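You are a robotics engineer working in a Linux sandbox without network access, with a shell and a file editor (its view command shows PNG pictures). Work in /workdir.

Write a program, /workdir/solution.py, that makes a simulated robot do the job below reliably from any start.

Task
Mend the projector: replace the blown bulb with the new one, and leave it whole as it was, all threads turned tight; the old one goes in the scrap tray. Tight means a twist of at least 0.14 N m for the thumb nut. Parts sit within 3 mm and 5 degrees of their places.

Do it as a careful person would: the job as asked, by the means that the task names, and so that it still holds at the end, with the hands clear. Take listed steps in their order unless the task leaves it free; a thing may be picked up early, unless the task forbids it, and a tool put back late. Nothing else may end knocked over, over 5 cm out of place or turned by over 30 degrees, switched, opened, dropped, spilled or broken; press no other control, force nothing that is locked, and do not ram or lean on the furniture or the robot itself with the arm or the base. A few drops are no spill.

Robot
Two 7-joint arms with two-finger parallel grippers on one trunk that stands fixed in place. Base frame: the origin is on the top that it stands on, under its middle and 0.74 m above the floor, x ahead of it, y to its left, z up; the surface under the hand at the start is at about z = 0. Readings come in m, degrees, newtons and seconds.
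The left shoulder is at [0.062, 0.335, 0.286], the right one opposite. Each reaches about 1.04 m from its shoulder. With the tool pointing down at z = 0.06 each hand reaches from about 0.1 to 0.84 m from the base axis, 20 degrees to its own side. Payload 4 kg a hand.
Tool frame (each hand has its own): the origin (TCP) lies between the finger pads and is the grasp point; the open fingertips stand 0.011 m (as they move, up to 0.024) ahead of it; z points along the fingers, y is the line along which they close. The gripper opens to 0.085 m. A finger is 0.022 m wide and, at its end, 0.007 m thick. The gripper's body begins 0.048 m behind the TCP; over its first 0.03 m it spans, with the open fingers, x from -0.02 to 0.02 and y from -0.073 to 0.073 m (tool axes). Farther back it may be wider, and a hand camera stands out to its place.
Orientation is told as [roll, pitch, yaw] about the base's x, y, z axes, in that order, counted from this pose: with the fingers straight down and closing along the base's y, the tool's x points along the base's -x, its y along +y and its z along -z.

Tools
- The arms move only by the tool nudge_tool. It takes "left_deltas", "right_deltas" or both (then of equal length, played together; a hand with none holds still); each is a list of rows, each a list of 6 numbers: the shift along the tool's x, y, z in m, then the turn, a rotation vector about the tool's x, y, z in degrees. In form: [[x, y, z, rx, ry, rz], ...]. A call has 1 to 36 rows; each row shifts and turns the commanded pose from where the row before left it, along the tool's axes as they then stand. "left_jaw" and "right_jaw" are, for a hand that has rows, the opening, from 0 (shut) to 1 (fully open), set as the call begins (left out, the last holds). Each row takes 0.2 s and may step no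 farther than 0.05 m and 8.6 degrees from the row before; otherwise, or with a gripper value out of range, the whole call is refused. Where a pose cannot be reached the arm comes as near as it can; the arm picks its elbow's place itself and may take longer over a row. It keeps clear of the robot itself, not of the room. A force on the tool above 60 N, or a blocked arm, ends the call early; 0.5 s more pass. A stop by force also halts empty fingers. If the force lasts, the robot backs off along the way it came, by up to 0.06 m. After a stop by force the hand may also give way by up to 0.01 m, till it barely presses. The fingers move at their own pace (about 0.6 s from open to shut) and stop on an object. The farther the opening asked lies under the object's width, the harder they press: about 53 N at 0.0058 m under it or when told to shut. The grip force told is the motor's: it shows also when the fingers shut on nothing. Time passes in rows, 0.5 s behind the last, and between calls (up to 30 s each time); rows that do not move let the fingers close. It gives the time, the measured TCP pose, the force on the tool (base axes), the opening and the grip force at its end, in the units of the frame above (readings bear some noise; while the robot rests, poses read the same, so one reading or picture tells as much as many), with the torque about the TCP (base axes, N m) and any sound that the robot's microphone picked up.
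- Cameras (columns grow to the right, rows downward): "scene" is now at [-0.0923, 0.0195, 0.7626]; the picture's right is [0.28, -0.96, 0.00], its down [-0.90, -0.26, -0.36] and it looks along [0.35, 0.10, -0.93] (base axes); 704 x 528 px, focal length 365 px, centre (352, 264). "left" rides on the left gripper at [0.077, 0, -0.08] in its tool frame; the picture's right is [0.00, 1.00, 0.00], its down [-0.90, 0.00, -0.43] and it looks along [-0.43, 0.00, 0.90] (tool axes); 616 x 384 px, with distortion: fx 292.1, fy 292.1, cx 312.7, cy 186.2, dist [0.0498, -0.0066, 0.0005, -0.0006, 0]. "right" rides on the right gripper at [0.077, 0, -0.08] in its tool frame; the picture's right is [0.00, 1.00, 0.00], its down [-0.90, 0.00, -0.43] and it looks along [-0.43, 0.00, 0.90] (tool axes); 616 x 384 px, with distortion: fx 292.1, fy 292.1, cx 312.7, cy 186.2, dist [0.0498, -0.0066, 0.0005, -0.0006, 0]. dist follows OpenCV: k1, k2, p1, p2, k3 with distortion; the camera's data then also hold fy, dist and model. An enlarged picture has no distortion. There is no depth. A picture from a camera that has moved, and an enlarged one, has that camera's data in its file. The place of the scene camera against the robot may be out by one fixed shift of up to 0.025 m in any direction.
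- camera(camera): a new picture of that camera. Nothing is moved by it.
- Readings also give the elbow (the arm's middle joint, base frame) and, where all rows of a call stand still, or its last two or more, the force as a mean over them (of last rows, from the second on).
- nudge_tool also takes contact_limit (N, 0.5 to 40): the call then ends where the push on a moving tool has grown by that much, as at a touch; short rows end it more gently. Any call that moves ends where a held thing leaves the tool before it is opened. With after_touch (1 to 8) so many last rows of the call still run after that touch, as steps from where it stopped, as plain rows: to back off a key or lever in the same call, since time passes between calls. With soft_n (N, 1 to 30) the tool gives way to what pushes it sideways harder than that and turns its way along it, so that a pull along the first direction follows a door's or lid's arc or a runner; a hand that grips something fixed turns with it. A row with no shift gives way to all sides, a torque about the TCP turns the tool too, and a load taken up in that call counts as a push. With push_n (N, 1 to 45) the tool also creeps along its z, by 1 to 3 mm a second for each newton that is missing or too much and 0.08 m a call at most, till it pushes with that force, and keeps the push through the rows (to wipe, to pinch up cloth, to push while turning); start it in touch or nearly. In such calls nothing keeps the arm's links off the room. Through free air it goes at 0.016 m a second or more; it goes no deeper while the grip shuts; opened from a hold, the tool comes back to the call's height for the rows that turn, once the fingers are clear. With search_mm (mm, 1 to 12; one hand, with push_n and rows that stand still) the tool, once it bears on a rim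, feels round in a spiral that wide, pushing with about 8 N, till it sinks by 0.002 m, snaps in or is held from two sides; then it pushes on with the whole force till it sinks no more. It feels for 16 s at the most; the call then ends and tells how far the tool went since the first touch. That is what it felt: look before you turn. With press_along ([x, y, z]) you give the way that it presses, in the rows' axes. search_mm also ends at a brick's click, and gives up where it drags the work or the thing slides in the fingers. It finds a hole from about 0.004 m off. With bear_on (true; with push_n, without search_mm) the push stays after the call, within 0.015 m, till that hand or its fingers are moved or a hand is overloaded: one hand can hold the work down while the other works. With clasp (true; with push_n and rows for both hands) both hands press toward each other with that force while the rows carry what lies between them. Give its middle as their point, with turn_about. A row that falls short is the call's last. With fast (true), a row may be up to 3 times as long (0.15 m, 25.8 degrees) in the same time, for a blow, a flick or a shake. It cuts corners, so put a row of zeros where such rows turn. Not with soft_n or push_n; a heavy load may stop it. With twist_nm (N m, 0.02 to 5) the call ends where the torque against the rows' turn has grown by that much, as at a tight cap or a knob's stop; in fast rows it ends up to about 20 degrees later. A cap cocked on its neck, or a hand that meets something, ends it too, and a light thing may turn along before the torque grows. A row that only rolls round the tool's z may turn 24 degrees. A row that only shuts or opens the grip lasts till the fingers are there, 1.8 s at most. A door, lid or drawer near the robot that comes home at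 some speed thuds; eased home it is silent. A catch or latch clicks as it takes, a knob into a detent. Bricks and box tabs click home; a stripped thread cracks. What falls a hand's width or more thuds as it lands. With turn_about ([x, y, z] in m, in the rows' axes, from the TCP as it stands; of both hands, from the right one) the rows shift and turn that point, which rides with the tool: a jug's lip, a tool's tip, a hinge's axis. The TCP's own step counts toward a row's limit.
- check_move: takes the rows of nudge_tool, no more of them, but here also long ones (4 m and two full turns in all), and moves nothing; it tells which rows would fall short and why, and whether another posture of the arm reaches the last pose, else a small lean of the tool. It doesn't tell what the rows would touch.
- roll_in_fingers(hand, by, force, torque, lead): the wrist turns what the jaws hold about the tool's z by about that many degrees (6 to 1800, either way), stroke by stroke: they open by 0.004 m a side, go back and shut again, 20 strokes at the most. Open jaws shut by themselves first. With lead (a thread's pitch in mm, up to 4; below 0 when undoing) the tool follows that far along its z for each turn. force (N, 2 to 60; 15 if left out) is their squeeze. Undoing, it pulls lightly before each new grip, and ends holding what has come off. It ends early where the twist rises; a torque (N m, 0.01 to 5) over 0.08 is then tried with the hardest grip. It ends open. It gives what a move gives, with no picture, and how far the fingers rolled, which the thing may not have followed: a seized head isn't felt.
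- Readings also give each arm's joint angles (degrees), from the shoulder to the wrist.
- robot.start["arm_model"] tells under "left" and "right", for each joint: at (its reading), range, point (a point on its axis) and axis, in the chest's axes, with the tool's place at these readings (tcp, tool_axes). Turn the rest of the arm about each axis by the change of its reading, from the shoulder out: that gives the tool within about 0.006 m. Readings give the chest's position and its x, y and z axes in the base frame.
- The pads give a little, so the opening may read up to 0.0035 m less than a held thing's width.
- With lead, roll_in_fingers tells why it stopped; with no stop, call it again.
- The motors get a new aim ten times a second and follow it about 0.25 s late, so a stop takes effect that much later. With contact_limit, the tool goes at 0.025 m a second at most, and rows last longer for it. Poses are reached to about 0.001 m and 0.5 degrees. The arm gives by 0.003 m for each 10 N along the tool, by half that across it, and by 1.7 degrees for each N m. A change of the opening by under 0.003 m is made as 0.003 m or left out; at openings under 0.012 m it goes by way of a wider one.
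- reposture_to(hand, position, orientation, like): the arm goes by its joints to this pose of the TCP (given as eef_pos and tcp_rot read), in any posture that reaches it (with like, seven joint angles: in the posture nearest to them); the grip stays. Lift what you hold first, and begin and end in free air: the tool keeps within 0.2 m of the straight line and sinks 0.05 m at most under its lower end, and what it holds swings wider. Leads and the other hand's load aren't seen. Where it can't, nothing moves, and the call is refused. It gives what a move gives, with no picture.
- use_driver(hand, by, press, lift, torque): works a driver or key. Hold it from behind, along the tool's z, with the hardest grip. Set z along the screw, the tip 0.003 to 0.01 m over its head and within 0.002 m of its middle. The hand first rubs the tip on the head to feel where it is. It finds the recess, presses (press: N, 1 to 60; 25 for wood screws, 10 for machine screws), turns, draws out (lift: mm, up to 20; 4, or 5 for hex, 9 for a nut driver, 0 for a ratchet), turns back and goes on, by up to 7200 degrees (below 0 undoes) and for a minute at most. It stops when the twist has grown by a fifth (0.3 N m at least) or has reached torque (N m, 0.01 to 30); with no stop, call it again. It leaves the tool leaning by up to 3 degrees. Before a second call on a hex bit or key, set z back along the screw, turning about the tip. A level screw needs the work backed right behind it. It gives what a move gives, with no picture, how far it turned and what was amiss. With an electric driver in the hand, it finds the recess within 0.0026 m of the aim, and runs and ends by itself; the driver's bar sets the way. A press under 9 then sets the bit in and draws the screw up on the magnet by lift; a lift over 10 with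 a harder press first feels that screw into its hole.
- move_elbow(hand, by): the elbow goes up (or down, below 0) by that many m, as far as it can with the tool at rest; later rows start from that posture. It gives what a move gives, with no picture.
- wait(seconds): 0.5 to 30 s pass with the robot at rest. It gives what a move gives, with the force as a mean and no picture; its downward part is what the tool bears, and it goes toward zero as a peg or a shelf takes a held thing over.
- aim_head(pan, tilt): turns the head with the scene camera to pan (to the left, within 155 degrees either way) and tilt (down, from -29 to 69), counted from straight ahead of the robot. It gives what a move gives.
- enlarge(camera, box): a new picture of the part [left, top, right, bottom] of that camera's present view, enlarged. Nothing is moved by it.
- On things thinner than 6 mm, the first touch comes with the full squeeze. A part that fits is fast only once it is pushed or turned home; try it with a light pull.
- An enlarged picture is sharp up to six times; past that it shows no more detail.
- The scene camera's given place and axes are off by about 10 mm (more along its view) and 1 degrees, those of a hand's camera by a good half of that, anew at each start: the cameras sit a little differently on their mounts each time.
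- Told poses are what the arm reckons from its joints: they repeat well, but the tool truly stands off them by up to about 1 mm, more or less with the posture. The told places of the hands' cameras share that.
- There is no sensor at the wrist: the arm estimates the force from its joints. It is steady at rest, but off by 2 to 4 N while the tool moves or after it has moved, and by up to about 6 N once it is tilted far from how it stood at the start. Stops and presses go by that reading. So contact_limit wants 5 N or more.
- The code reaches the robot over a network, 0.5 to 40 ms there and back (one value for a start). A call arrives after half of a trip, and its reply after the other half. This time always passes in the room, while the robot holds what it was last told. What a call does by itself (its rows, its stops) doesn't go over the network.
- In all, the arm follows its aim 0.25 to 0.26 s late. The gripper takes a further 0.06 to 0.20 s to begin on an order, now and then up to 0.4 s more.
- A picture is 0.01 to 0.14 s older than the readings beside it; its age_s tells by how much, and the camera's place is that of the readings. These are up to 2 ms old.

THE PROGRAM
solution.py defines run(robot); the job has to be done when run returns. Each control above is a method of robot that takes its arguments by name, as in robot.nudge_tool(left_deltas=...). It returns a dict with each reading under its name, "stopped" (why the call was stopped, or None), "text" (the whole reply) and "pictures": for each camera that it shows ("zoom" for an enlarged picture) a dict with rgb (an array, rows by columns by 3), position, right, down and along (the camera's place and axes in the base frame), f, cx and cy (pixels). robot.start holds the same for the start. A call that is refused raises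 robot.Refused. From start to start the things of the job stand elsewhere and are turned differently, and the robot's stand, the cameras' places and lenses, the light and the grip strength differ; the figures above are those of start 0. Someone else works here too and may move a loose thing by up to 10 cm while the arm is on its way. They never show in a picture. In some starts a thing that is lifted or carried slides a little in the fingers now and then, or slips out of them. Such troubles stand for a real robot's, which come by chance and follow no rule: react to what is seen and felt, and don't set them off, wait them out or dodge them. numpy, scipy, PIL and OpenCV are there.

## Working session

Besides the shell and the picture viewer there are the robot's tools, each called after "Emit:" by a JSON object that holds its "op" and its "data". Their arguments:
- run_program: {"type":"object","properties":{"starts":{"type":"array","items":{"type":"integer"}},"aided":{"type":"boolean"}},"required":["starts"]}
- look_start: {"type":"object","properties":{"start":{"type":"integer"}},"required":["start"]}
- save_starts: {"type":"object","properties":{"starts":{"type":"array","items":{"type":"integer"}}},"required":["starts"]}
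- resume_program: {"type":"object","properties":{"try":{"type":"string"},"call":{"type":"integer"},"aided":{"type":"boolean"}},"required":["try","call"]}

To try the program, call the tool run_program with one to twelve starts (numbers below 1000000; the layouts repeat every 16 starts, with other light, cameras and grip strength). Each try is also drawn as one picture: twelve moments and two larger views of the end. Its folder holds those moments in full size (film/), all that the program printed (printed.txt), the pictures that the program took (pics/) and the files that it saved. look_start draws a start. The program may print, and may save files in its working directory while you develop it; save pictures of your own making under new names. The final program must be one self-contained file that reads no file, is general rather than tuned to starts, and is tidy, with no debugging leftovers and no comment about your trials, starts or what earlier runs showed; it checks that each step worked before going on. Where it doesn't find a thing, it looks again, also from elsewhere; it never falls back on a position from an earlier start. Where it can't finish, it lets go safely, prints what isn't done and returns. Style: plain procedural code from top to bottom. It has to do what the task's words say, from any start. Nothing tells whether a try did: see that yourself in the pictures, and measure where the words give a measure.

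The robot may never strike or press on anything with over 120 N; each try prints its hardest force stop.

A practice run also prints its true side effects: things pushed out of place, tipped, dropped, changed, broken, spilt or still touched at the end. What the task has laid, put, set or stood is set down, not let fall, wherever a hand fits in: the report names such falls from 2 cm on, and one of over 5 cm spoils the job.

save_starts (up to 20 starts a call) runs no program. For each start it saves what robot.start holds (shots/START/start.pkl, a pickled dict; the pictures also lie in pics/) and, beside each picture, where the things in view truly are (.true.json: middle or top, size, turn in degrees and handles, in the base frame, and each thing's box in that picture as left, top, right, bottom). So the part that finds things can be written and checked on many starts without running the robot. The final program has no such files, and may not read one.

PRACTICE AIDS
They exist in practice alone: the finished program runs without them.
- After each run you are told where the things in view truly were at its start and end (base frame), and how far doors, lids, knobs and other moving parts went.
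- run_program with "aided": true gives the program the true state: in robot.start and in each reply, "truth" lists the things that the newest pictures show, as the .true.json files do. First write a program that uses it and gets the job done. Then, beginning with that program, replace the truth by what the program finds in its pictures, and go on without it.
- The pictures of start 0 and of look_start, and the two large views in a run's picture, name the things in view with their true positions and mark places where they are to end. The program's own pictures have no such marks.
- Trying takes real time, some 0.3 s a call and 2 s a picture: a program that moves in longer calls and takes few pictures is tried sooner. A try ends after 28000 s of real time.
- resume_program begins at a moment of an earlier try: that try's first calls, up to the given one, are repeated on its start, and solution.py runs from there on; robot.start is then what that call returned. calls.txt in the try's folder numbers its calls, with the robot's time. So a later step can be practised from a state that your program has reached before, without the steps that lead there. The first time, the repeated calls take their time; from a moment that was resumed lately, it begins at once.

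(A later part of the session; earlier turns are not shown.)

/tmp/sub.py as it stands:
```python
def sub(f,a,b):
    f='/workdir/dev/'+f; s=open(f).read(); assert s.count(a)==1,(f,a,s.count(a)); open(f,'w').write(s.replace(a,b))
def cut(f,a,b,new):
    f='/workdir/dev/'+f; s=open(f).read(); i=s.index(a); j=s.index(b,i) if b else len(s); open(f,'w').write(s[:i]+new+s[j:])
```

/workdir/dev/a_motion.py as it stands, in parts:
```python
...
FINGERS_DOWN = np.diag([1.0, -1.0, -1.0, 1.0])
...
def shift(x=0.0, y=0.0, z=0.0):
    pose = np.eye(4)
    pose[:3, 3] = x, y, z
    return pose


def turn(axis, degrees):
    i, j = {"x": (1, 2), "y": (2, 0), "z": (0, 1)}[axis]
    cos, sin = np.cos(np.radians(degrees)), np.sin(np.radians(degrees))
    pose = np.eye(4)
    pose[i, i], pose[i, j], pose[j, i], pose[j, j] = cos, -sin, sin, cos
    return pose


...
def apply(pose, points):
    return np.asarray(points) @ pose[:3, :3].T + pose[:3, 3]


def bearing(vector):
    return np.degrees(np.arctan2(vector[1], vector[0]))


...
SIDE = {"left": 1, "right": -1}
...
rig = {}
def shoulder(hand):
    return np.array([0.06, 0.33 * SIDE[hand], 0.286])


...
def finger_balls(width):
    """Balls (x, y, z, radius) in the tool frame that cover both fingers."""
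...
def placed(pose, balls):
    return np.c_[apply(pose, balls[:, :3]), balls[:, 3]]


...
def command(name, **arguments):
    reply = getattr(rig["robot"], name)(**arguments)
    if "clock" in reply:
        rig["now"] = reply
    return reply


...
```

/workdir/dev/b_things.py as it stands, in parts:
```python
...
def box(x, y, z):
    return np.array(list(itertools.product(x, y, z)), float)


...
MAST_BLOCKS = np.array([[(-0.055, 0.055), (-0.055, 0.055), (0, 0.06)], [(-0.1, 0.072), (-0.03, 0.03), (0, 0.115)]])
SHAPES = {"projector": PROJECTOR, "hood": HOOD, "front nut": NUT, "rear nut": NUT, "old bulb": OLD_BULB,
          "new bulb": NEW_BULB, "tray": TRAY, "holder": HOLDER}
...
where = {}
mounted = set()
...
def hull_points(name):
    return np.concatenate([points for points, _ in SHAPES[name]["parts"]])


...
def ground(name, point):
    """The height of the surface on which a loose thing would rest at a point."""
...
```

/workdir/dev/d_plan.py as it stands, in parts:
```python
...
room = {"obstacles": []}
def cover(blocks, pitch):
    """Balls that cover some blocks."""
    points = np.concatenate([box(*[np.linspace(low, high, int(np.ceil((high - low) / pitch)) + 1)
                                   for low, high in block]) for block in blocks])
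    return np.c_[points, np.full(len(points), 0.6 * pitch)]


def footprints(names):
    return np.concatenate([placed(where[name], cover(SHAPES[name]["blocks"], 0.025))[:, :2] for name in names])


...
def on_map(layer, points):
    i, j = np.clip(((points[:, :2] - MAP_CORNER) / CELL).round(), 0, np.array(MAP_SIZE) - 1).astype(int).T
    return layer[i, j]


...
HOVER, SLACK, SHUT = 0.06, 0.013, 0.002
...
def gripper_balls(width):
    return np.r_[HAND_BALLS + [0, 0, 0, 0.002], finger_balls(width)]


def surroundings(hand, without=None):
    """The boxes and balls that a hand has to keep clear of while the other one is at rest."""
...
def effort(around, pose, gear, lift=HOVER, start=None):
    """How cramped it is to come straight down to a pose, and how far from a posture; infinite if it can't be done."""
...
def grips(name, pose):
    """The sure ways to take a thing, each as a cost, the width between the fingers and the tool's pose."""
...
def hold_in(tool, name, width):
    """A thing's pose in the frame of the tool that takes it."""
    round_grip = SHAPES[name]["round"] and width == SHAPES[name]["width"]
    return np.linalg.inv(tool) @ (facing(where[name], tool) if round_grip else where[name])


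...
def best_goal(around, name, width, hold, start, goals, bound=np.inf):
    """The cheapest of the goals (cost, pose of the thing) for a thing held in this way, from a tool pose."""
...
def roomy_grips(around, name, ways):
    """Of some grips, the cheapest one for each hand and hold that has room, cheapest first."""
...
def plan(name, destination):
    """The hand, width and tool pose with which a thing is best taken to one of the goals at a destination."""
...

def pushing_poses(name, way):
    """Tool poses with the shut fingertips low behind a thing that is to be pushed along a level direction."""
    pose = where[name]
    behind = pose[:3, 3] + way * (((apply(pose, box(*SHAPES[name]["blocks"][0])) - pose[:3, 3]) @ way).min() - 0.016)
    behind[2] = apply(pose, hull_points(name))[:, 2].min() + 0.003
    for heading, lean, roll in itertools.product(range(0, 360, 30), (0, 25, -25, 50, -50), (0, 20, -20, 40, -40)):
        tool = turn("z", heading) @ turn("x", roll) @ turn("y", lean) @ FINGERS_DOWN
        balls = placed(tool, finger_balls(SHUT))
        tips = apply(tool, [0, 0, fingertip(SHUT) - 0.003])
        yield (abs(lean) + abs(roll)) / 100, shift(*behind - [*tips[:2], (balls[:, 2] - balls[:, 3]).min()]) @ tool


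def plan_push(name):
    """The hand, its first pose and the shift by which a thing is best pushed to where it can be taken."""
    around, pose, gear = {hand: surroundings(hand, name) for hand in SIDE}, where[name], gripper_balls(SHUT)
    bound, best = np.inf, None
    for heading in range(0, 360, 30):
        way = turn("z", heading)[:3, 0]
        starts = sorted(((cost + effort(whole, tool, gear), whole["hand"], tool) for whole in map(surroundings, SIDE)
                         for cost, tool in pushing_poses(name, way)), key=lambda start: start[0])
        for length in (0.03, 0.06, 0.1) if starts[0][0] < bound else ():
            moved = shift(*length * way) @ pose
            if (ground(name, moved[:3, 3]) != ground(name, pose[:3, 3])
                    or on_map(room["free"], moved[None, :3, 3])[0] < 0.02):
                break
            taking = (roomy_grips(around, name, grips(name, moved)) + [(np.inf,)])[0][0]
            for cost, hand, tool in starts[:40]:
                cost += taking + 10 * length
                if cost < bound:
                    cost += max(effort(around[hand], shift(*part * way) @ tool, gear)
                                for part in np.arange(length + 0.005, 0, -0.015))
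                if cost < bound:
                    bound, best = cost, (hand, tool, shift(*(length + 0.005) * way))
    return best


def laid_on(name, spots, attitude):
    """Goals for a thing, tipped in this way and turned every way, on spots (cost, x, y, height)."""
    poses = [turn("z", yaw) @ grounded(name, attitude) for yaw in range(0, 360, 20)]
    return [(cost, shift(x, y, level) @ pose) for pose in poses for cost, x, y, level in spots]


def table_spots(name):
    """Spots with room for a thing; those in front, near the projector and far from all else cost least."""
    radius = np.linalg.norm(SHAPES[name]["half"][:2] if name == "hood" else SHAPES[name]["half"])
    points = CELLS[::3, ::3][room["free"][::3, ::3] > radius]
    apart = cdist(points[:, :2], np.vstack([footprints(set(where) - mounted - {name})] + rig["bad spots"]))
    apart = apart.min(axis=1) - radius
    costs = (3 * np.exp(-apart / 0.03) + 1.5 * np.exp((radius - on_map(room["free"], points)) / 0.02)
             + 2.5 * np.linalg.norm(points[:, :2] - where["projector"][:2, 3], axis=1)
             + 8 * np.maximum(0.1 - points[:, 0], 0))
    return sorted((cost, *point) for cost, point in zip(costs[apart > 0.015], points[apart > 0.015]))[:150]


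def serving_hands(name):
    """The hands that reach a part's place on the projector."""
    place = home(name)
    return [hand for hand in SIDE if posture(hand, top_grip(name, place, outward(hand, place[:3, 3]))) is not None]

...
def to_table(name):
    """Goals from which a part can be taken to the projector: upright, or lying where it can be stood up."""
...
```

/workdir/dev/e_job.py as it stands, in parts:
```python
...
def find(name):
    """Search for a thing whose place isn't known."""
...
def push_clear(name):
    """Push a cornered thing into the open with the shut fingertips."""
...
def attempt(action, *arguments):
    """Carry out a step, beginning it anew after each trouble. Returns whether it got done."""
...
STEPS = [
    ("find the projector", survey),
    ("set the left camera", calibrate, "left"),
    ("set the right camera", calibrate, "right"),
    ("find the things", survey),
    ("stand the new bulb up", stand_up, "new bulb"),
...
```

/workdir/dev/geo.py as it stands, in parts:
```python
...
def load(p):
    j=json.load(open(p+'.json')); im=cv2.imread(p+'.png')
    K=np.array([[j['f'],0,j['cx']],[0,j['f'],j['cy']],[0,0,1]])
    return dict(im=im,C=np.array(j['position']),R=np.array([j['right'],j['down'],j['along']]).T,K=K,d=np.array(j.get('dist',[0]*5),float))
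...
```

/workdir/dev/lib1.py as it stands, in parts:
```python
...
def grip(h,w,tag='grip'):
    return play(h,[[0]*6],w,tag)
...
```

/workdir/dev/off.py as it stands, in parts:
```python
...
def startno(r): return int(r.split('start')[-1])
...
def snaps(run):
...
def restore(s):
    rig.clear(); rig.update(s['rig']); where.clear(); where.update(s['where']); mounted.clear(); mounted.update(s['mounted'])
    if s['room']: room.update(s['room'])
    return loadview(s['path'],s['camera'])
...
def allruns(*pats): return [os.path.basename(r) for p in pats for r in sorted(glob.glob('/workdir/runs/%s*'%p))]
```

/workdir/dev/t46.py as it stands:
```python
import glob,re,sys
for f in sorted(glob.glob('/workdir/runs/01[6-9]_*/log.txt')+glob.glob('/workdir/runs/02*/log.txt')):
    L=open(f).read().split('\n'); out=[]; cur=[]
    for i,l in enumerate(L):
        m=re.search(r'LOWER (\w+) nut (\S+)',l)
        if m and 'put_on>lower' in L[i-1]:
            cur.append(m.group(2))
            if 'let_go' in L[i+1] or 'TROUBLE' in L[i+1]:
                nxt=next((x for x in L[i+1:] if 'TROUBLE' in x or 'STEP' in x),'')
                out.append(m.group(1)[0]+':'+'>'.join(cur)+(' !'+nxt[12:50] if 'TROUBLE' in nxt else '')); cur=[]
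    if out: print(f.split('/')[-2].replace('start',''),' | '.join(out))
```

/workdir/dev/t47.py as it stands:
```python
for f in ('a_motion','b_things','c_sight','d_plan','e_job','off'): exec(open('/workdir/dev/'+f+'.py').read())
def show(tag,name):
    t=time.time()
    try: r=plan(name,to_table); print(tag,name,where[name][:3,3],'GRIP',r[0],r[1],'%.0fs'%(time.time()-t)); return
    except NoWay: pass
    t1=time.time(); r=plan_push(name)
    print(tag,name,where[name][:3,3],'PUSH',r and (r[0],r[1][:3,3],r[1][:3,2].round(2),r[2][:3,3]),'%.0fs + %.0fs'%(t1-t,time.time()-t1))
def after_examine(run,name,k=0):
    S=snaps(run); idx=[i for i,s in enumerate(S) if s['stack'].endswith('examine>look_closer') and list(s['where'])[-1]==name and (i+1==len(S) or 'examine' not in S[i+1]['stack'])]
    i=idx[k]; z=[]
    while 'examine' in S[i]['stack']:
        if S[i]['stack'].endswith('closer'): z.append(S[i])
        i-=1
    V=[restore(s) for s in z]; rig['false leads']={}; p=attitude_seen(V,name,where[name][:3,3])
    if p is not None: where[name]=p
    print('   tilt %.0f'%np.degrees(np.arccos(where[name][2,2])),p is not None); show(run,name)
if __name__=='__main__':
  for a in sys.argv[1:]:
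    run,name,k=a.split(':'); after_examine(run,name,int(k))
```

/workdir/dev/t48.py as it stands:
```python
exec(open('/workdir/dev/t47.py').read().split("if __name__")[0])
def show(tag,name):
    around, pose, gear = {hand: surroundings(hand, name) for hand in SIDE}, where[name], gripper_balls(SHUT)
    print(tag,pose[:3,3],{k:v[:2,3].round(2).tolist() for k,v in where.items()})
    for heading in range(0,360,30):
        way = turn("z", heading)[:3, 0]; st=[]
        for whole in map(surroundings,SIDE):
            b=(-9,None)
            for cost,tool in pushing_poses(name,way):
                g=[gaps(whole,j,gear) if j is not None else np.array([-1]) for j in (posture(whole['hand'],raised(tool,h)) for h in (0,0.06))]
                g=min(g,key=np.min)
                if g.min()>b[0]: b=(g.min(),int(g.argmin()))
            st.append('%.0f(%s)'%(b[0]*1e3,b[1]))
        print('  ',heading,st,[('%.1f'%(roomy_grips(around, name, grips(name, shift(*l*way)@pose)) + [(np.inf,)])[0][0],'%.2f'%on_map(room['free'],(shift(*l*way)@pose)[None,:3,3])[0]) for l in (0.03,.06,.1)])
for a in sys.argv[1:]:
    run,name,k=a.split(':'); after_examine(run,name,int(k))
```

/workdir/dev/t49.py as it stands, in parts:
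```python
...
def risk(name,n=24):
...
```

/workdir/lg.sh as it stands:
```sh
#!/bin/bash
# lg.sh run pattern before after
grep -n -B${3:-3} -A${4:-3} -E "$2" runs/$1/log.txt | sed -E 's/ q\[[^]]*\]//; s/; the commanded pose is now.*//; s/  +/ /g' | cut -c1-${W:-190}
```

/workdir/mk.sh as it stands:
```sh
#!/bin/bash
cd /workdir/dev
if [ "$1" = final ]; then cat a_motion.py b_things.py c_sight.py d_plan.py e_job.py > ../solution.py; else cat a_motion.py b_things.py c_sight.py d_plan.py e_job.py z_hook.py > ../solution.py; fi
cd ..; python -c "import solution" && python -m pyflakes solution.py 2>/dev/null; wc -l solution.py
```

```bash
cd /workdir && python - <<'E'
exec(open('/tmp/sub.py').read())
sub('d_plan.py','''             + 8 * np.maximum(0.1 - points[:, 0], 0))
''','''             + 8 * np.maximum(0.1 - points[:, 0], 0))
    if name == "hood":
        tall = np.vstack([footprints(["projector"]), cover(MAST_BLOCKS, 0.025)[:, :2], *map(shoulder, SIDE)][:2]
                         + [shoulder(hand)[:2] for hand in SIDE])
        elbow_room = np.min([cdist(points[:, :2], tall).min(axis=1)]
                            + [on_map(layer, points) for _, layer in room["obstacles"]], axis=0)
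        costs += 30 * np.maximum(0.2 - elbow_room, 0)
''')
sub('d_plan.py','''np.vstack([footprints(["projector"]), cover(MAST_BLOCKS, 0.025)[:, :2], *map(shoulder, SIDE)][:2]
                         + [shoulder(hand)[:2] for hand in SIDE])''','''np.vstack([footprints(["projector"]), cover(MAST_BLOCKS, 0.025)[:, :2]]
                         + [shoulder(hand)[:2] for hand in SIDE])''')
E
cat > dev/t50.py <<'E'
exec(open('/workdir/dev/t49.py').read().split("if __name__")[0])
for run in allruns('022')[int(sys.argv[1])::2]:
    S=snaps(run); s=next(s for s in S if s['stack'].startswith('clear_away')); restore(s)
    hand,width,tool=plan('hood',to_table); hold=hold_in(tool,'hood',width)
    cost,goal=best_goal(surroundings(hand,'hood'),'hood',width,hold,tool,to_table('hood'))
    mounted.discard('hood'); where['hood']=goal
    print(run[9:],startno(run)%16,hand,'%.1f'%cost,'yaw %.0f'%bearing(goal[:3,0]),risk('hood'),'free %.2f'%on_map(room['free'],goal[None,:3,3])[0],flush=True)
E
(timeout 570 python dev/t50.py 0 > /tmp/o1 2>&1 & timeout 570 python dev/t50.py 1 > /tmp/o2 2>&1; wait); cat /tmp/o1 /tmp/o2
```

```text
100 4 left 3.5 yaw -120 hood [42, 34] [24, 0, 0, 0] free 0.22
102 6 right 4.8 yaw 100 hood [30, -50] [24, 0, 0, 0] free 0.11
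104 8 right 6.9 yaw 60 hood [33, -35] [19, 0, 3, 0] free 0.09
106 10 left 3.6 yaw 60 hood [33, 52] [24, 0, 0, 0] free 0.11
108 12 left 3.5 yaw -40 hood [33, -32] [14, 0, 0, 0] free 0.22
110 14 left 3.9 yaw -20 hood [27, 49] [24, 0, 0, 0] free 0.11
101 5 left 4.0 yaw -20 hood [27, 52] [24, 0, 0, 0] free 0.09
103 7 right 3.3 yaw 40 hood [33, 31] [23, 0, 0, 0] free 0.11
105 9 right 7.5 yaw -60 hood [33, -35] [18, 0, 0, 0] free 0.11
107 11 left 4.0 yaw -20 hood [27, 52] [24, 0, 0, 0] free 0.09
109 13 right 6.4 yaw -100 hood [33, -14] [12, 0, 0, 0] free 0.06
111 15 left 4.1 yaw 40 hood [45, 37] [23, 0, 0, 0] free 0.22
```

```bash
cd /workdir && cat > dev/z_resume.py <<'E'


def resume(robot, path, n):
    rm = None
    with open(path, 'rb') as f:
        while 1:
            s = pickle.load(f); rm = s['room'] or rm
            if s['n'] == n: break
    rig.update(s['rig']); rig['robot'] = robot; where.update(s['where']); mounted.update(s['mounted']); room.update(rm)
    command('wait', seconds=0.5)
E
cat > dev/z_push.py <<'E'
def run(robot):
    resume(robot, '/workdir/runs/022_start104/snaps.pkl', NUMBER)
    for name in ('hood', 'front nut', 'new bulb', 'hood', 'rear nut', 'new bulb', 'front nut'):
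        def push():
            find(name); before = where[name]; push_clear(name); want = rig['last seen'][name]; find(name)
            print(name, before[:3, 3].round(3), 'meant', want[:2, 3].round(3), 'now', where[name][:3, 3].round(3), 'up %.2f' % where[name][2, 2])
        attempt(push)
    for _, action, *arguments in STEPS[8:11]:
        attempt(action, *arguments)
E
python - <<'E'
for f in ('a_motion','b_things','c_sight','d_plan','e_job','off'): exec(open('/workdir/dev/'+f+'.py').read())
s=[s for s in snaps('022_start104') if s['stack'].startswith('clear_away')][-1]; print(s['n'],s['stack'],s['rig']['now']['clock'])
import subprocess; print(subprocess.getoutput("grep ' %.1f s' runs/022_start104/calls.txt"%s['rig']['now']['clock']))
E
```

```text
49 clear_away>set_on_table>look 518.2
223 518.2 s nudge_tool
```

```bash
cd /workdir && ./mk.sh && cat dev/z_resume.py >> solution.py && sed 's/NUMBER/49/' dev/z_push.py >> solution.py && python -c "import solution"
```

```text
2021 solution.py
```

Emit:
{"op": "resume_program", "data": {"try": "runs/022_start104", "call": 223, "aided": true}}

```text
start 104: the program ran to its end; ended at 1121 s after 288 calls; force stops 0; side effects: none; picture: runs/024_start104/film.png
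truly, at the start (base frame, m): lamp hood middle [0.2, 0.185, 0.113], turned 90.0 degrees; new bulb middle [0.319, 0.08, 0.013], turned -147.0 degrees; thumb nut middle [0.22, 0.14, 0.155], turned 90.0 degrees; thumb nut middle [0.18, 0.23, 0.155], turned 90.0 degrees; proj scrap top [0.23, -0.156, 0.004], turned 116.0 degrees; slide projector middle [0.2, 0.136, 0.08], turned 90.0 degrees; scrap tray middle [0.23, -0.156, 0.014], turned 116.0 degrees; bulb holder middle [0.21, 0.395, 0.009], turned 90.0 degrees
truly, at the end (base frame, m): lamp hood middle [0.2, 0.185, 0.113], turned 90.0 degrees; new bulb middle [0.2, 0.193, 0.108], turned 30.0 degrees; thumb nut middle [0.36, 0.041, 0.008], turned 45.0 degrees; thumb nut middle [0.338, 0.007, 0.008], turned 30.0 degrees; blown bulb middle [0.242, -0.147, 0.017], turned 130.0 degrees; proj scrap top [0.23, -0.156, 0.004], turned 116.0 degrees; slide projector middle [0.2, 0.136, 0.08], turned 90.0 degrees; bulb holder middle [0.21, 0.395, 0.009], turned 90.0 degrees; leaflet middle [-0.13, 0.281, 0.133], turned 98.0 degrees; scrap tray middle [0.23, -0.156, 0.014], turned 116.0 degrees
hood [ 0.33  -0.35   0.035] meant [ 0.348 -0.38 ] now [ 0.345 -0.376  0.037] up 1.00
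front nut [0.36  0.099 0.008] meant [0.36  0.064] now [0.369 0.069 0.008] up 1.00
new bulb [0.361 0.219 0.03 ] meant [0.33  0.201] now [0.337 0.213 0.03 ] up 1.00
hood [ 0.345 -0.376  0.037] meant [ 0.345 -0.411] now [ 0.347 -0.405  0.036] up 1.00
rear nut [ 0.331 -0.021  0.008] meant [0.348 0.009] now [0.337 0.007 0.008] up 1.00
new bulb [0.337 0.213 0.03 ] meant [0.32  0.183] now [0.321 0.195 0.03 ] up 1.00
front nut [0.369 0.069 0.008] meant [0.369 0.034] now [0.359 0.041 0.008] up 1.00
```

```bash
cd /workdir && python - <<'E'
exec(open('/tmp/sub.py').read())
cut('d_plan.py','def pushing_poses','def laid_on(','''def pushing_poses(name, way):
    """Tool poses, each with a cost, that have the shut fingertips low behind a thing to be pushed a level way."""
    pose = where[name]
    extent = ((pose[:3, 3] - apply(pose, box(*SHAPES[name]["blocks"][0]))) @ way).max()
    x, y, _ = pose[:3, 3] - (extent + 0.014) * way
    level = apply(pose, hull_points(name))[:, 2].min() + 0.003
    for heading, lean, roll in itertools.product(range(0, 360, 30), (0, 25, -25, 50, -50), (0, 20, -20, 40, -40)):
        tool = turn("z", heading) @ turn("x", roll) @ turn("y", lean) @ FINGERS_DOWN @ shift(z=-0.021)
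        balls = placed(tool, finger_balls(SHUT))
        for aside in (0, 0.007, -0.007):
            place = shift(x - aside * way[1], y + aside * way[0], level - (balls[:, 2] - balls[:, 3]).min())
            yield (abs(lean) + abs(roll)) / 100 + abs(aside) / 0.007, place @ tool


def plan_push(name):
    """The hand, its first pose and the shift by which a thing is best pushed to where it can be taken, or None."""
    around, pose, gear = {hand: surroundings(hand, name) for hand in SIDE}, where[name], gripper_balls(SHUT)
    bound, best = np.inf, None
    for way in (turn("z", heading)[:3, 0] for heading in range(0, 360, 30)):
        starts = sorted(((cost + effort(whole, tool, gear), whole["hand"], tool) for whole in map(surroundings, SIDE)
                         for cost, tool in pushing_poses(name, way)), key=lambda start: start[0])[:60]
        for length in (0.03, 0.06, 0.1):
            moved = shift(*length * way) @ pose
            if (starts[0][0] >= bound or ground(name, moved[:3, 3]) != ground(name, pose[:3, 3])
                    or on_map(room["free"], moved[None, :3, 3])[0] < 0.02):
                continue
            taking = min((grip[0] for grip in roomy_grips(around, name, grips(name, moved))), default=np.inf)
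            for cost, hand, tool in starts:
                cost += taking + 10 * length
                if cost < bound:
                    cost += max(effort(around[hand], shift(*part * way) @ tool, gear)
                                for part in np.arange(length + 0.005, 0, -0.015))
                if cost < bound:
                    bound, best = cost, (hand, tool, shift(*(length + 0.005) * way))
    return best


''')
E
(python dev/t47.py "022_start105:hood:0" "022_start106:rear nut:0" "021_start80:hood:0" > /tmp/o1 2>&1 & python dev/t47.py "021_start85:hood:2" "021_start86:hood:0" "021_start83:hood:0" > /tmp/o2 2>&1; wait); cat /tmp/o1 /tmp/o2 | grep -v tilt;  python dev/t48.py "022_start106:rear nut:0" | tail -12
```

```text
022_start105 hood [0.0178 0.0905 0.0361] PUSH None 2s + 6s
022_start106 rear nut [0.0957 0.2912 0.011 ] PUSH None 6s + 5s
021_start80 hood [0.4249 0.2267 0.0295] PUSH ('left', array([0.5029, 0.2418, 0.0299]), array([-0.07, -0.72, -0.69]), array([-0.065,  0.   ,  0.   ])) 3s + 7s
021_start85 hood [-0.0657 -0.2637  0.026 ] PUSH None 2s + 5s
021_start86 hood [0.5574 0.04   0.0287] PUSH None 4s + 7s
021_start83 hood [0.2666 0.5953 0.0357] PUSH None 4s + 5s
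   0 ['-9(13)', '-9(13)'] [('inf', '0.04'), ('inf', '0.06'), ('1.8', '0.09')]
   30 ['-3(4)', '-1(42)'] [('inf', '0.01'), ('1.7', '0.03'), ('inf', '0.06')]
   60 ['-1(43)', '-0(42)'] [('inf', '0.00'), ('1.5', '0.01'), ('0.8', '0.06')]
   90 ['2(14)', '2(42)'] [('inf', '0.00'), ('inf', '0.00'), ('3.0', '0.03')]
   120 ['3(12)', '3(12)'] [('inf', '0.00'), ('inf', '0.00'), ('inf', '0.00')]
   150 ['3(12)', '3(12)'] [('inf', '0.00'), ('inf', '0.00'), ('inf', '0.00')]
   180 ['3(14)', '3(12)'] [('inf', '0.00'), ('inf', '0.00'), ('inf', '0.02')]
   210 ['3(15)', '3(12)'] [('inf', '0.01'), ('inf', '0.02'), ('2.0', '0.05')]
   240 ['2(4)', '-0(13)'] [('inf', '0.02'), ('2.4', '0.05'), ('1.0', '0.08')]
   270 ['-11(13)', '-13(15)'] [('inf', '0.04'), ('inf', '0.06'), ('2.2', '0.10')]
   300 ['-24(12)', '-24(13)'] [('inf', '0.04'), ('inf', '0.07'), ('inf', '0.11')]
   330 ['-19(13)', '-19(14)'] [('inf', '0.04'), ('inf', '0.07'), ('inf', '0.11')]
```

```bash
cd /workdir && ./mk.sh && cp dev/[a-e]_*.py dev_bak4/
```

```text
2022 solution.py
```

Emit:
{"op": "run_program", "data": {"starts": [112,113,114,115,116,117,118,119,120,121,122,123]}}

```text
start 112: the program ran to its end; ended at 2087 s after 886 calls; force stops 0; side effects: none; picture: runs/025_start112/film.png
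truly, at the start (base frame, m): lamp hood middle [0.15, -0.035, 0.113], turned -90.0 degrees; new bulb middle [0.045, -0.24, 0.013], turned 155.0 degrees; thumb nut middle [0.13, 0.01, 0.155], turned -90.0 degrees; thumb nut middle [0.17, -0.08, 0.155], turned -90.0 degrees; proj scrap top [0.249, 0.281, 0.004], turned -81.0 degrees; leaflet middle [0.405, -0.067, 0.133], turned -97.0 degrees; slide projector middle [0.15, 0.014, 0.08], turned -90.0 degrees; scrap tray middle [0.249, 0.281, 0.014], turned -81.0 degrees
truly, at the end (base frame, m): lamp hood middle [0.15, -0.036, 0.113], turned -89.0 degrees; thumb nut middle [0.13, 0.01, 0.155], turned -43.0 degrees; thumb nut middle [0.17, -0.08, 0.155], turned 177.0 degrees; blown bulb middle [0.234, 0.268, 0.017], turned 131.0 degrees; proj scrap top [0.249, 0.281, 0.004], turned -81.0 degrees
Trouble: the rear nut has slipped out
Trouble: the rear nut sticks
Trouble: no hand has room to move the rear nut
Trouble: the right hand has no clear way to its goal
Trouble: the right hand stopped: stopped (right hand): the held thing left the tool; the commanded pose is now the measured one
The projector is mended.

start 113: the program ran to its end; ended at 1300 s after 599 calls; force stops 0; side effects: none; picture: runs/025_start113/film.png
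truly, at the start (base frame, m): lamp hood middle [0.15, 0.135, 0.113], turned 90.0 degrees; new bulb middle [0.283, 0.121, 0.013], turned -54.0 degrees; thumb nut middle [0.17, 0.09, 0.155], turned 90.0 degrees; thumb nut middle [0.13, 0.18, 0.155], turned 90.0 degrees; proj scrap top [0.161, -0.178, 0.004], turned 95.0 degrees; slide projector middle [0.15, 0.086, 0.08], turned 90.0 degrees; scrap tray middle [0.161, -0.178, 0.014], turned 95.0 degrees
truly, at the end (base frame, m): lamp hood middle [0.151, 0.135, 0.113], turned 91.0 degrees; new bulb middle [0.15, 0.143, 0.108], turned 94.0 degrees; thumb nut middle [0.17, 0.09, 0.155], turned 53.0 degrees; thumb nut middle [0.13, 0.18, 0.155], turned 11.0 degrees; blown bulb middle [0.174, -0.171, 0.017], turned -72.0 degrees; proj scrap top [0.161, -0.178, 0.004], turned 95.0 degrees
The projector is mended.

start 114: the program ran to its end; ended at 1355 s after 625 calls; force stops 0; side effects: none; picture: runs/025_start114/film.png
truly, at the start (base frame, m): lamp hood middle [0.15, 0.135, 0.113], turned 90.0 degrees; new bulb middle [0.3, 0.177, 0.013], turned 114.0 degrees; thumb nut middle [0.17, 0.09, 0.155], turned 90.0 degrees; thumb nut middle [0.13, 0.18, 0.155], turned 90.0 degrees; proj scrap top [0.064, -0.166, 0.004], turned 99.0 degrees; slide projector middle [0.15, 0.086, 0.08], turned 90.0 degrees
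truly, at the end (base frame, m): lamp hood middle [0.151, 0.136, 0.113], turned 90.0 degrees; thumb nut middle [0.17, 0.09, 0.155], turned 44.0 degrees; thumb nut middle [0.13, 0.18, 0.155], turned 10.0 degrees; blown bulb middle [0.079, -0.168, 0.017], turned 91.0 degrees; proj scrap top [0.064, -0.166, 0.004], turned 99.0 degrees
Trouble: the right hand stopped: stopped in row 12 (right hand): the held thing left the tool; the commanded pose is now the measured one
The projector is mended.

start 115: the program ran to its end; ended at 1329 s after 570 calls; force stops 0; side effects: none; picture: runs/025_start115/film.png
truly, at the start (base frame, m): lamp hood middle [0.15, -0.035, 0.113], turned -90.0 degrees; new bulb middle [0.234, -0.215, 0.013], turned -104.0 degrees; thumb nut middle [0.13, 0.01, 0.155], turned -90.0 degrees; thumb nut middle [0.17, -0.08, 0.155], turned -90.0 degrees; proj scrap top [0.276, 0.303, 0.004], turned -79.0 degrees; leaflet middle [0.431, -0.133, 0.133], turned -103.0 degrees; slide projector middle [0.15, 0.014, 0.08], turned -90.0 degrees
truly, at the end (base frame, m): lamp hood middle [0.15, -0.034, 0.113], turned -90.0 degrees; new bulb middle [0.15, -0.043, 0.108], turned 75.0 degrees; thumb nut middle [0.13, 0.01, 0.155], turned -135.0 degrees; thumb nut middle [0.17, -0.08, 0.155], turned 53.0 degrees; blown bulb middle [0.275, 0.285, 0.017], turned 170.0 degrees; proj scrap top [0.276, 0.303, 0.004], turned -79.0 degrees
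The projector is mended.

start 116: the program ran to its end; ended at 1403 s after 592 calls; force stops 0; side effects: none; picture: runs/025_start116/film.png
truly, at the start (base frame, m): lamp hood middle [0.15, -0.035, 0.113], turned -90.0 degrees; new bulb middle [0.004, -0.144, 0.013], turned 100.0 degrees; thumb nut middle [0.13, 0.01, 0.155], turned -90.0 degrees; thumb nut middle [0.17, -0.08, 0.155], turned -90.0 degrees; proj scrap top [0.211, 0.302, 0.004], turned -66.0 degrees; leaflet middle [0.482, -0.09, 0.133], turned -109.0 degrees; slide projector middle [0.15, 0.014, 0.08], turned -90.0 degrees
truly, at the end (base frame, m): lamp hood middle [0.15, -0.034, 0.113], turned -90.0 degrees; new bulb middle [0.15, -0.043, 0.108], turned 131.0 degrees; thumb nut middle [0.13, 0.01, 0.155], turned 142.0 degrees; thumb nut middle [0.17, -0.08, 0.155], turned 156.0 degrees; blown bulb middle [0.224, 0.281, 0.017], turned -150.0 degrees; proj scrap top [0.211, 0.302, 0.004], turned -66.0 degrees
The projector is mended.

start 117: the program ran to its end; ended at 1268 s after 589 calls; force stops 0; side effects: none; picture: runs/025_start117/film.png
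truly, at the start (base frame, m): lamp hood middle [0.15, 0.135, 0.113], turned 90.0 degrees; new bulb middle [0.229, 0.41, 0.013], turned 51.0 degrees; thumb nut middle [0.17, 0.09, 0.155], turned 90.0 degrees; thumb nut middle [0.13, 0.18, 0.155], turned 90.0 degrees; proj scrap top [0.214, -0.193, 0.004], turned 82.0 degrees; slide projector middle [0.15, 0.086, 0.08], turned 90.0 degrees; scrap tray middle [0.214, -0.193, 0.014], turned 82.0 degrees; bulb holder middle [0.16, 0.345, 0.009], turned 90.0 degrees
truly, at the end (base frame, m): lamp hood middle [0.15, 0.138, 0.113], turned 91.0 degrees; new bulb middle [0.149, 0.146, 0.108], turned -77.0 degrees; thumb nut middle [0.169, 0.093, 0.155], turned 154.0 degrees; thumb nut middle [0.129, 0.183, 0.155], turned 11.0 degrees; blown bulb middle [0.217, -0.175, 0.017], turned -30.0 degrees; proj scrap top [0.214, -0.192, 0.004], turned 82.0 degrees
The projector is mended.

start 118: the program ran to its end; ended at 1737 s after 736 calls; force stops 0; side effects: none; picture: runs/025_start118/film.png
truly, at the start (base frame, m): lamp hood middle [0.15, -0.035, 0.113], turned -90.0 degrees; new bulb middle [0.273, -0.112, 0.013], turned 177.0 degrees; thumb nut middle [0.13, 0.01, 0.155], turned -90.0 degrees; thumb nut middle [0.17, -0.08, 0.155], turned -90.0 degrees; proj scrap top [0.307, 0.287, 0.004], turned -82.0 degrees; leaflet middle [0.475, -0.151, 0.133], turned -79.0 degrees; slide projector middle [0.15, 0.014, 0.08], turned -90.0 degrees; bulb holder middle [0.14, -0.245, 0.009], turned -90.0 degrees
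truly, at the end (base frame, m): lamp hood middle [0.15, -0.034, 0.113], turned -90.0 degrees; thumb nut middle [0.13, 0.01, 0.155], turned -146.0 degrees; thumb nut middle [0.17, -0.08, 0.155], turned 149.0 degrees; blown bulb middle [0.304, 0.267, 0.017], turned 170.0 degrees; proj scrap top [0.307, 0.287, 0.004], turned -82.0 degrees
Trouble: the left hand stopped: stopped (left hand): the held thing left the tool; the commanded pose is now the measured one
The projector is mended.

start 119: the program ran to its end; ended at 1216 s after 543 calls; force stops 0; side effects: none; picture: runs/025_start119/film.png
truly, at the start (base frame, m): lamp hood middle [0.2, -0.015, 0.113], turned 90.0 degrees; new bulb middle [0.109, 0.146, 0.013], turned 90.0 degrees; thumb nut middle [0.22, -0.06, 0.155], turned 90.0 degrees; thumb nut middle [0.18, 0.03, 0.155], turned 90.0 degrees; proj scrap top [0.271, -0.322, 0.004], turned 96.0 degrees; slide projector middle [0.2, -0.064, 0.08], turned 90.0 degrees; scrap tray middle [0.271, -0.322, 0.014], turned 96.0 degrees
truly, at the end (base frame, m): lamp hood middle [0.2, -0.014, 0.113], turned 90.0 degrees; new bulb middle [0.2, -0.007, 0.108], turned 6.0 degrees; thumb nut middle [0.22, -0.06, 0.155], turned -10.0 degrees; thumb nut middle [0.179, 0.03, 0.155], turned 150.0 degrees; blown bulb middle [0.281, -0.312, 0.017], turned -50.0 degrees; proj scrap top [0.271, -0.322, 0.004], turned 96.0 degrees
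The projector is mended.

start 120: the program ran to its end; ended at 1268 s after 590 calls; force stops 0; side effects: none; picture: runs/025_start120/film.png
truly, at the start (base frame, m): lamp hood middle [0.2, 0.185, 0.113], turned 90.0 degrees; new bulb middle [0.319, 0.08, 0.013], turned -147.0 degrees; thumb nut middle [0.22, 0.14, 0.155], turned 90.0 degrees; thumb nut middle [0.18, 0.23, 0.155], turned 90.0 degrees; proj scrap top [0.23, -0.156, 0.004], turned 116.0 degrees; slide projector middle [0.2, 0.136, 0.08], turned 90.0 degrees; bulb holder middle [0.21, 0.395, 0.009], turned 90.0 degrees; scrap tray middle [0.23, -0.156, 0.014], turned 116.0 degrees
truly, at the end (base frame, m): lamp hood middle [0.2, 0.185, 0.113], turned 90.0 degrees; new bulb middle [0.199, 0.193, 0.108], turned 160.0 degrees; thumb nut middle [0.22, 0.14, 0.155], turned 64.0 degrees; thumb nut middle [0.179, 0.23, 0.155], turned 88.0 degrees; blown bulb middle [0.244, -0.148, 0.017], turned -69.0 degrees; proj scrap top [0.23, -0.156, 0.004], turned 116.0 degrees
The projector is mended.

start 121: the program ran to its end; ended at 1793 s after 915 calls; force stops 0; side effects: proj nut on the floor; picture: runs/025_start121/film.png
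truly, at the start (base frame, m): lamp hood middle [0.2, 0.185, 0.113], turned 90.0 degrees; new bulb middle [0.29, 0.315, 0.013], turned -13.0 degrees; thumb nut middle [0.22, 0.14, 0.155], turned 90.0 degrees; thumb nut middle [0.18, 0.23, 0.155], turned 90.0 degrees; proj scrap top [0.272, -0.173, 0.004], turned 87.0 degrees
truly, at the end (base frame, m): lamp hood middle [0.2, 0.185, 0.113], turned 90.0 degrees; thumb nut middle [0.22, 0.14, 0.155], turned 46.0 degrees; blown bulb middle [0.287, -0.159, 0.017], turned 128.0 degrees; proj scrap top [0.272, -0.173, 0.004], turned 87.0 degrees
Trouble: the new bulb isn't where it was
Trouble: the front nut finds no thread, so it must be upside down
Trouble: the right hand stopped: stopped in row 6 (right hand): the held thing left the tool; the commanded pose is now the measured one
Trouble: the right hand stopped: stopped (right hand): the held thing left the tool; the commanded pose is now the measured one
Trouble: the right hand stopped: stopped (right hand): the held thing left the tool; the commanded pose is now the measured one
Trouble: what looked like the rear nut is something else
Trouble: what looked like the rear nut is something else
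Trouble: what looked like the rear nut is something else
Trouble: what looked like the rear nut is something else
Trouble: what looked like the rear nut is something else
Trouble: what looked like the rear nut is something else
Trouble: what looked like the rear nut is something else
Trouble: what looked like the rear nut is something else
Trouble: what looked like the rear nut is something else
Trouble: what looked like the rear nut is something else
Not done: screw the rear nut tight; see that the old bulb is still in the tray

start 122: the program ran to its end; ended at 1417 s after 608 calls; force stops 0; side effects: none; picture: runs/025_start122/film.png
truly, at the start (base frame, m): lamp hood middle [0.2, 0.135, 0.113], turned 90.0 degrees; new bulb middle [0.071, 0.206, 0.013], turned -44.0 degrees; thumb nut middle [0.22, 0.09, 0.155], turned 90.0 degrees; thumb nut middle [0.18, 0.18, 0.155], turned 90.0 degrees; proj scrap top [0.125, -0.179, 0.004], turned 117.0 degrees; slide projector middle [0.2, 0.086, 0.08], turned 90.0 degrees; bulb holder middle [0.21, 0.345, 0.009], turned 90.0 degrees
truly, at the end (base frame, m): lamp hood middle [0.201, 0.135, 0.113], turned 90.0 degrees; new bulb middle [0.2, 0.143, 0.108], turned -64.0 degrees; thumb nut middle [0.22, 0.09, 0.155], turned -29.0 degrees; thumb nut middle [0.18, 0.18, 0.155], turned -152.0 degrees; blown bulb middle [0.141, -0.174, 0.017], turned 111.0 degrees; proj scrap top [0.125, -0.179, 0.004], turned 117.0 degrees
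The projector is mended.

start 123: the program ran to its end; ended at 1493 s after 681 calls; force stops 0; side effects: none; picture: runs/025_start123/film.png
truly, at the start (base frame, m): lamp hood middle [0.15, 0.135, 0.113], turned 90.0 degrees; new bulb middle [0.019, 0.174, 0.013], turned 103.0 degrees; thumb nut middle [0.17, 0.09, 0.155], turned 90.0 degrees; thumb nut middle [0.13, 0.18, 0.155], turned 90.0 degrees; proj scrap top [0.085, -0.185, 0.004], turned 96.0 degrees; slide projector middle [0.15, 0.086, 0.08], turned 90.0 degrees
truly, at the end (base frame, m): lamp hood middle [0.15, 0.135, 0.113], turned 90.0 degrees; thumb nut middle [0.17, 0.09, 0.155], turned -124.0 degrees; thumb nut middle [0.13, 0.18, 0.155], turned -22.0 degrees; blown bulb middle [0.099, -0.18, 0.017], turned -70.0 degrees; proj scrap top [0.085, -0.185, 0.004], turned 96.0 degrees
Trouble: the fingers closed to 16.0 mm on the rear nut
The projector is mended.
```

```bash
cd /workdir; grep -n "TROUBLE\|STEP screw\|LOWER\|seek [fr][a-z]* nut .*\[" runs/025_start121/log.txt | cut -c1-130 | sed -n 7,36p; W=165 ./lg.sh 025_start121 "finds no thread" 16 0 | grep -v "pic "
```

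```text
362:      LOWER old bulb -1.9
403:      LOWER new bulb 1.3
452:      LOWER hood 0.7
455:=== STEP screw_on front nut
485:      LOWER front nut 3.1
489:      LOWER front nut -6.8
490:!!! TROUBLE the front nut finds no thread, so it must be upside down
497:      LOWER front nut -1.1
510:!!! TROUBLE the right hand stopped: stopped in row 6 (right hand): the held thing left the tool; the commanded pose is now the
515:      seek front nut right [0.358 0.224 0.008]
562:      LOWER front nut 4.8
566:      LOWER front nut -0.4
653:=== STEP screw_on rear nut
681:!!! TROUBLE the right hand stopped: stopped (right hand): the held thing left the tool; the commanded pose is now the measured
686:      seek rear nut right [0.39  0.13  0.011]
721:      LOWER rear nut -0.1
728:      seek rear nut left [ 0.33  -0.021  0.008]
776:!!! TROUBLE the right hand stopped: stopped (right hand): the held thing left the tool; the commanded pose is now the measured
788:      seek rear nut left [0.158 0.072 0.089]
811:!!! TROUBLE what looked like the rear nut is something else
816:      seek rear nut right [0.266 0.203 0.089]
837:!!! TROUBLE what looked like the rear nut is something else
842:      seek rear nut right [0.248 0.167 0.089]
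861:!!! TROUBLE what looked like the rear nut is something else
866:      seek rear nut right [0.237 0.13  0.089]
885:!!! TROUBLE what looked like the rear nut is something else
890:      seek rear nut right [0.266 0.142 0.089]
909:!!! TROUBLE what looked like the rear nut is something else
914:      seek rear nut right [0.273 0.165 0.086]
933:!!! TROUBLE what looked like the rear nut is something else
474- 843.9 screw_on>put_on>pick_up>reach>travel>set_jaws r [360.9, 190.0, 85.7] [0.2, 0.3, -179.7] F[2, -1, 2] M0.05 w34.8 g0 
476- sight front nut moved [ 0.2 -1.9 0. 0. 0. 0. ] like 0.91
477- 844.7 screw_on>put_on>pick_up>reach>true_up r [360.8, 192.0, 85.8] [0.2, 0.2, -179.7] F[2, -1, 2] M0.02 w34.8 g0 
478- 847.6 screw_on>put_on>pick_up>reach>feel_down r [360.5, 192.3, 25.5] [0.1, -0.2, 179.8] F[0, -2, 1] M0.16 w34.8 g0 
479- 848.6 screw_on>put_on>pick_up>grasp>set_jaws r [360.6, 192.1, 26.2] [0.1, -0.2, 179.8] F[1, -1, 1] M0.12 w21.6 g21 
480- 851.5 screw_on>put_on>pick_up>lift r [360.7, 192.2, 85.9] [0.1, -0.2, 179.8] F[1, 0, -1] M0.07 w21.6 g21 
481- 855.3 screw_on>put_on>bring>travel r [263.6, 176.7, 264.7] [-8.5, 2.1, 159.5] F[0, 0, -1] M-0.13 w21.1 g21 
482- 856.2 screw_on>put_on>bring>travel r [220.1, 141.2, 234.2] [0.0, -0.2, 164.7] F[3, -1, 1] M0.10 w21.1 g21 
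483- 858.3 screw_on>put_on>lower>feel_down r [219.4, 141.4, 195.1] [0.1, 0.0, 164.6] F[1, 0, 2] M0.14 w21.1 g21 
484- 860.7 screw_on>put_on>lower>feel_down r [219.4, 141.5, 183.3] [0.1, 0.0, 164.6] F[1, -2, 1] M0.02 w21.1 g21 STOP stopped in row 9 (right hand): the force on the
485- LOWER front nut 3.1
486- 878.0 screw_on>put_on>feel_for_hole r [219.5, 141.0, 176.8] [0.1, -0.9, 164.1] F[-12, -5, 10] M0.00 w21.1 g21 the right tool went since the first touch: [-0.000
487- 878.8 screw_on>put_on>lower>true_up r [220.0, 140.9, 175.8] [0.1, -0.2, 164.8] F[-10, -4, 10] M-0.02 w21.1 g21 
488- 880.3 screw_on>put_on>lower>feel_down r [222.0, 140.0, 173.4] [0.1, 0.0, 164.7] F[2, -2, 3] M0.00 w21.1 g20 STOP stopped in row 3 (right hand): the force on the
489- LOWER front nut -6.8
490:!!! TROUBLE the front nut finds no thread, so it must be upside down
```

```bash
cd /workdir && W=165 ./lg.sh 025_start121 "held thing left the tool;" 7 0 | grep -v "pic " | head -40; python dev/t46.py | grep ^025 | cut -c1-150
```

```text
502- 912.1 screw_on>put_on>stand_up>pick_up>reach>travel r [362.4, 212.1, 89.5] [0.1, -25.3, 119.8] F[1, -1, 1] M0.03 w35.2 g0 
503- 912.9 screw_on>put_on>stand_up>pick_up>reach>travel>set_jaws r [362.4, 212.2, 89.5] [0.1, -25.2, 119.9] F[1, -1, 2] M0.04 w35.2 g0 
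505- sight front nut moved [ 0.4 -2.4 0. 0. 0. 0. ] like 0.94
506- 913.6 screw_on>put_on>stand_up>pick_up>reach>true_up r [362.2, 214.1, 89.4] [0.1, -25.2, 119.9] F[1, -2, 2] M-0.12 w35.2 g0 
507- 916.6 screw_on>put_on>stand_up>pick_up>reach>feel_down r [362.6, 214.6, 29.3] [0.1, -25.3, 119.9] F[0, -2, 2] M0.02 w35.2 g0 
508- 917.5 screw_on>put_on>stand_up>pick_up>grasp>set_jaws r [362.6, 214.7, 29.3] [0.1, -25.3, 119.9] F[1, -2, 2] M0.01 w21.1 g22 
509: 919.0 screw_on>put_on>stand_up>pick_up>lift r [362.8, 214.2, 57.4] [0.0, -25.3, 119.9] F[1, -2, 0] M-0.15 w16.5 g0 STOP stopped in row 6 (right hand): the held 
510:!!! TROUBLE the right hand stopped: stopped in row 6 (right hand): the held thing left the tool
--
673-1218.5 screw_on>put_on>pick_up>reach>travel>set_jaws r [360.4, 71.8, 85.9] [0.1, 0.0, -134.9] F[1, -1, 0] M-0.17 w34.8 g0 
675- sight rear nut moved [ 1.2 0.1 0. 0. 0. -0. ] like 0.89
676-1219.3 screw_on>put_on>pick_up>reach>true_up r [359.2, 70.7, 85.9] [0.1, 0.1, -134.9] F[1, -2, 0] M0.03 w34.8 g0 
677-1222.3 screw_on>put_on>pick_up>reach>feel_down r [360.0, 70.8, 26.3] [0.1, 0.0, -134.9] F[2, -1, 2] M0.13 w34.8 g0 
678-1223.4 screw_on>put_on>pick_up>grasp>set_jaws r [360.0, 70.9, 26.2] [0.1, 0.1, -134.9] F[2, 0, 2] M0.18 w21.6 g22 
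679-1226.3 screw_on>put_on>pick_up>lift r [359.1, 70.5, 86.2] [0.1, 0.0, -134.9] F[2, -2, 0] M-0.02 w21.6 g21 
680:1230.7 screw_on>put_on>bring>travel r [358.8, 157.5, 136.2] [-6.0, 3.8, -149.0] F[0, 0, 2] M0.03 w15.6 g0 STOP stopped (right hand): the held thing left the tool
681:!!! TROUBLE the right hand stopped: stopped (right hand): the held thing left the tool
--
768-1385.3 screw_on>put_on>pick_up>reach>travel>set_jaws r [329.8, -21.9, 86.2] [-0.2, 0.1, 120.3] F[2, 1, 1] M0.06 w34.8 g0 
770- sight rear nut moved [2.4 1.5 0. 0. 0. 0. ] like 0.87
771-1386.1 screw_on>put_on>pick_up>reach>true_up r [331.9, -21.0, 86.3] [-0.2, 0.1, 120.2] F[1, 0, 1] M0.06 w34.8 g0 
772-1389.0 screw_on>put_on>pick_up>reach>feel_down r [331.8, -20.2, 26.4] [-0.2, 0.1, 120.2] F[0, -1, 2] M0.02 w34.8 g0 
773-1390.2 screw_on>put_on>pick_up>grasp>set_jaws r [332.0, -20.1, 26.3] [-0.2, 0.1, 120.2] F[0, -1, 2] M0.03 w21.1 g21 
774-1393.1 screw_on>put_on>pick_up>lift r [332.1, -20.6, 86.6] [-0.2, 0.1, 120.2] F[0, 0, 0] M-0.05 w21.1 g21 
775:1402.8 screw_on>put_on>bring>travel r [322.9, 278.8, 233.6] [-16.1, 9.4, -174.7] F[0, 0, 1] M-0.19 w16.1 g0 STOP stopped (right hand): the held thing left the to
776:!!! TROUBLE the right hand stopped: stopped (right hand): the held thing left the tool
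025_112 f:4.7>-0.3 | r:4.8>-0.6
025_113 f:-0.2 | r:-0.9
025_114 f:-0.1 | r:-0.2
025_115 f:5.1>-0.4 | r:-0.2
025_116 f:0.1 | r:4.7>-0.6
025_117 f:0.2 | r:0.3
025_118 f:0.2 | r:4.7>-0.4
025_119 f:-0.1 | r:5.2>-0.2
025_120 f:-0.0 | r:0.0
025_121 f:3.1>-6.8 !the front nut finds no thread, so it m | f:4.8>-0.4
025_122 f:0.1 | r:-0.3
025_123 f:-0.3 | r:0.0
```

```bash
cd /workdir && cat > dev/t51.py <<'E'
import glob,re,numpy as np
rows=[]
for f in sorted(glob.glob('/workdir/runs/01[6-9]_*/log.txt')+glob.glob('/workdir/runs/02[025-9]*/log.txt')+glob.glob('/workdir/runs/03*/log.txt')):
    L=open(f).read().split('\n')
    for i,l in enumerate(L):
        if 'TROUBLE' in l and ('held thing left' in l or 'slipped out' in l):
            p=next(x for x in L[i::-1] if re.search(r' [lr] \[',x)); pos=np.array(eval(re.search(r'\[[^]]*\]',p).group(0)))/10
            nxt=next((x for x in L[i:] if 'seek' in x and '[' in x and 'TRUE' not in x),None)
            name=re.search(r'seek (.*?) (left|right|scene)',next(x for x in L[i:]+['seek ? left'] if re.search(r'seek (.*?) (left|right|scene)',x) and 'tray' not in x)).group(1)
            at=np.array([float(a) for a in re.search(r'\[(.*)\]',nxt).group(1).split()])*100 if nxt else np.full(3,np.nan)
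            rows.append((name[-4:],pos[2],'%s %s %-10s from %s to %s went %.0f'%(f.split('/')[-2].replace('start',''),name,p.split()[1].split('>')[-1],pos.round().astype(int).tolist(),at.round().tolist(),np.linalg.norm(at[:2]-pos[:2]))))
for r in sorted(rows): print(r[2])
E
python dev/t51.py
```

```text
022_106 front nut lift       from [36, 1, 6] to [36.0, 1.0, 1.0] went 0
025_121 front nut lift       from [36, 21, 6] to [36.0, 22.0, 1.0] went 1
025_114 front nut lift       from [30, 10, 9] to [30.0, 10.0, 1.0] went 0
025_118 rear nut travel     from [30, 13, 9] to [26.0, 10.0, 1.0] went 5
019_67 rear nut travel     from [39, 21, 9] to [41.0, 15.0, 1.0] went 6
020_77 front nut travel     from [36, 11, 12] to [38.0, 21.0, 1.0] went 10
025_112 rear nut travel     from [28, -42, 14] to [26.0, -42.0, 1.0] went 2
025_121 rear nut travel     from [36, 16, 14] to [39.0, 13.0, 1.0] went 4
022_110 front nut travel     from [31, 1, 19] to [29.0, -5.0, 1.0] went 6
025_112 rear nut feel_down  from [17, -8, 19] to [16.0, -8.0, 16.0] went 1
019_73 front nut travel     from [31, 21, 20] to [31.0, 22.0, 1.0] went 1
022_102 front nut lift       from [13, 1, 21] to [13.0, 1.0, 16.0] went 0
019_67 rear nut lift       from [17, -8, 22] to [14.0, -6.0, 16.0] went 3
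025_121 rear nut travel     from [32, 28, 23] to [16.0, 7.0, 9.0] went 26
020_83 rear nut travel     from [28, -50, 35] to [29.0, 18.0, 1.0] went 67
016_3 ? lift       from [15, -4, 22] to [nan, nan, nan] went nan
019_73 new bulb lift       from [29, 32, 5] to [29.0, 31.0, 1.0] went 0
019_78 hood lift       from [6, -17, 14] to [2.0, -16.0, 4.0] went 4
022_106 hood lift       from [20, 14, 21] to [20.0, 14.0, 11.0] went 0
```

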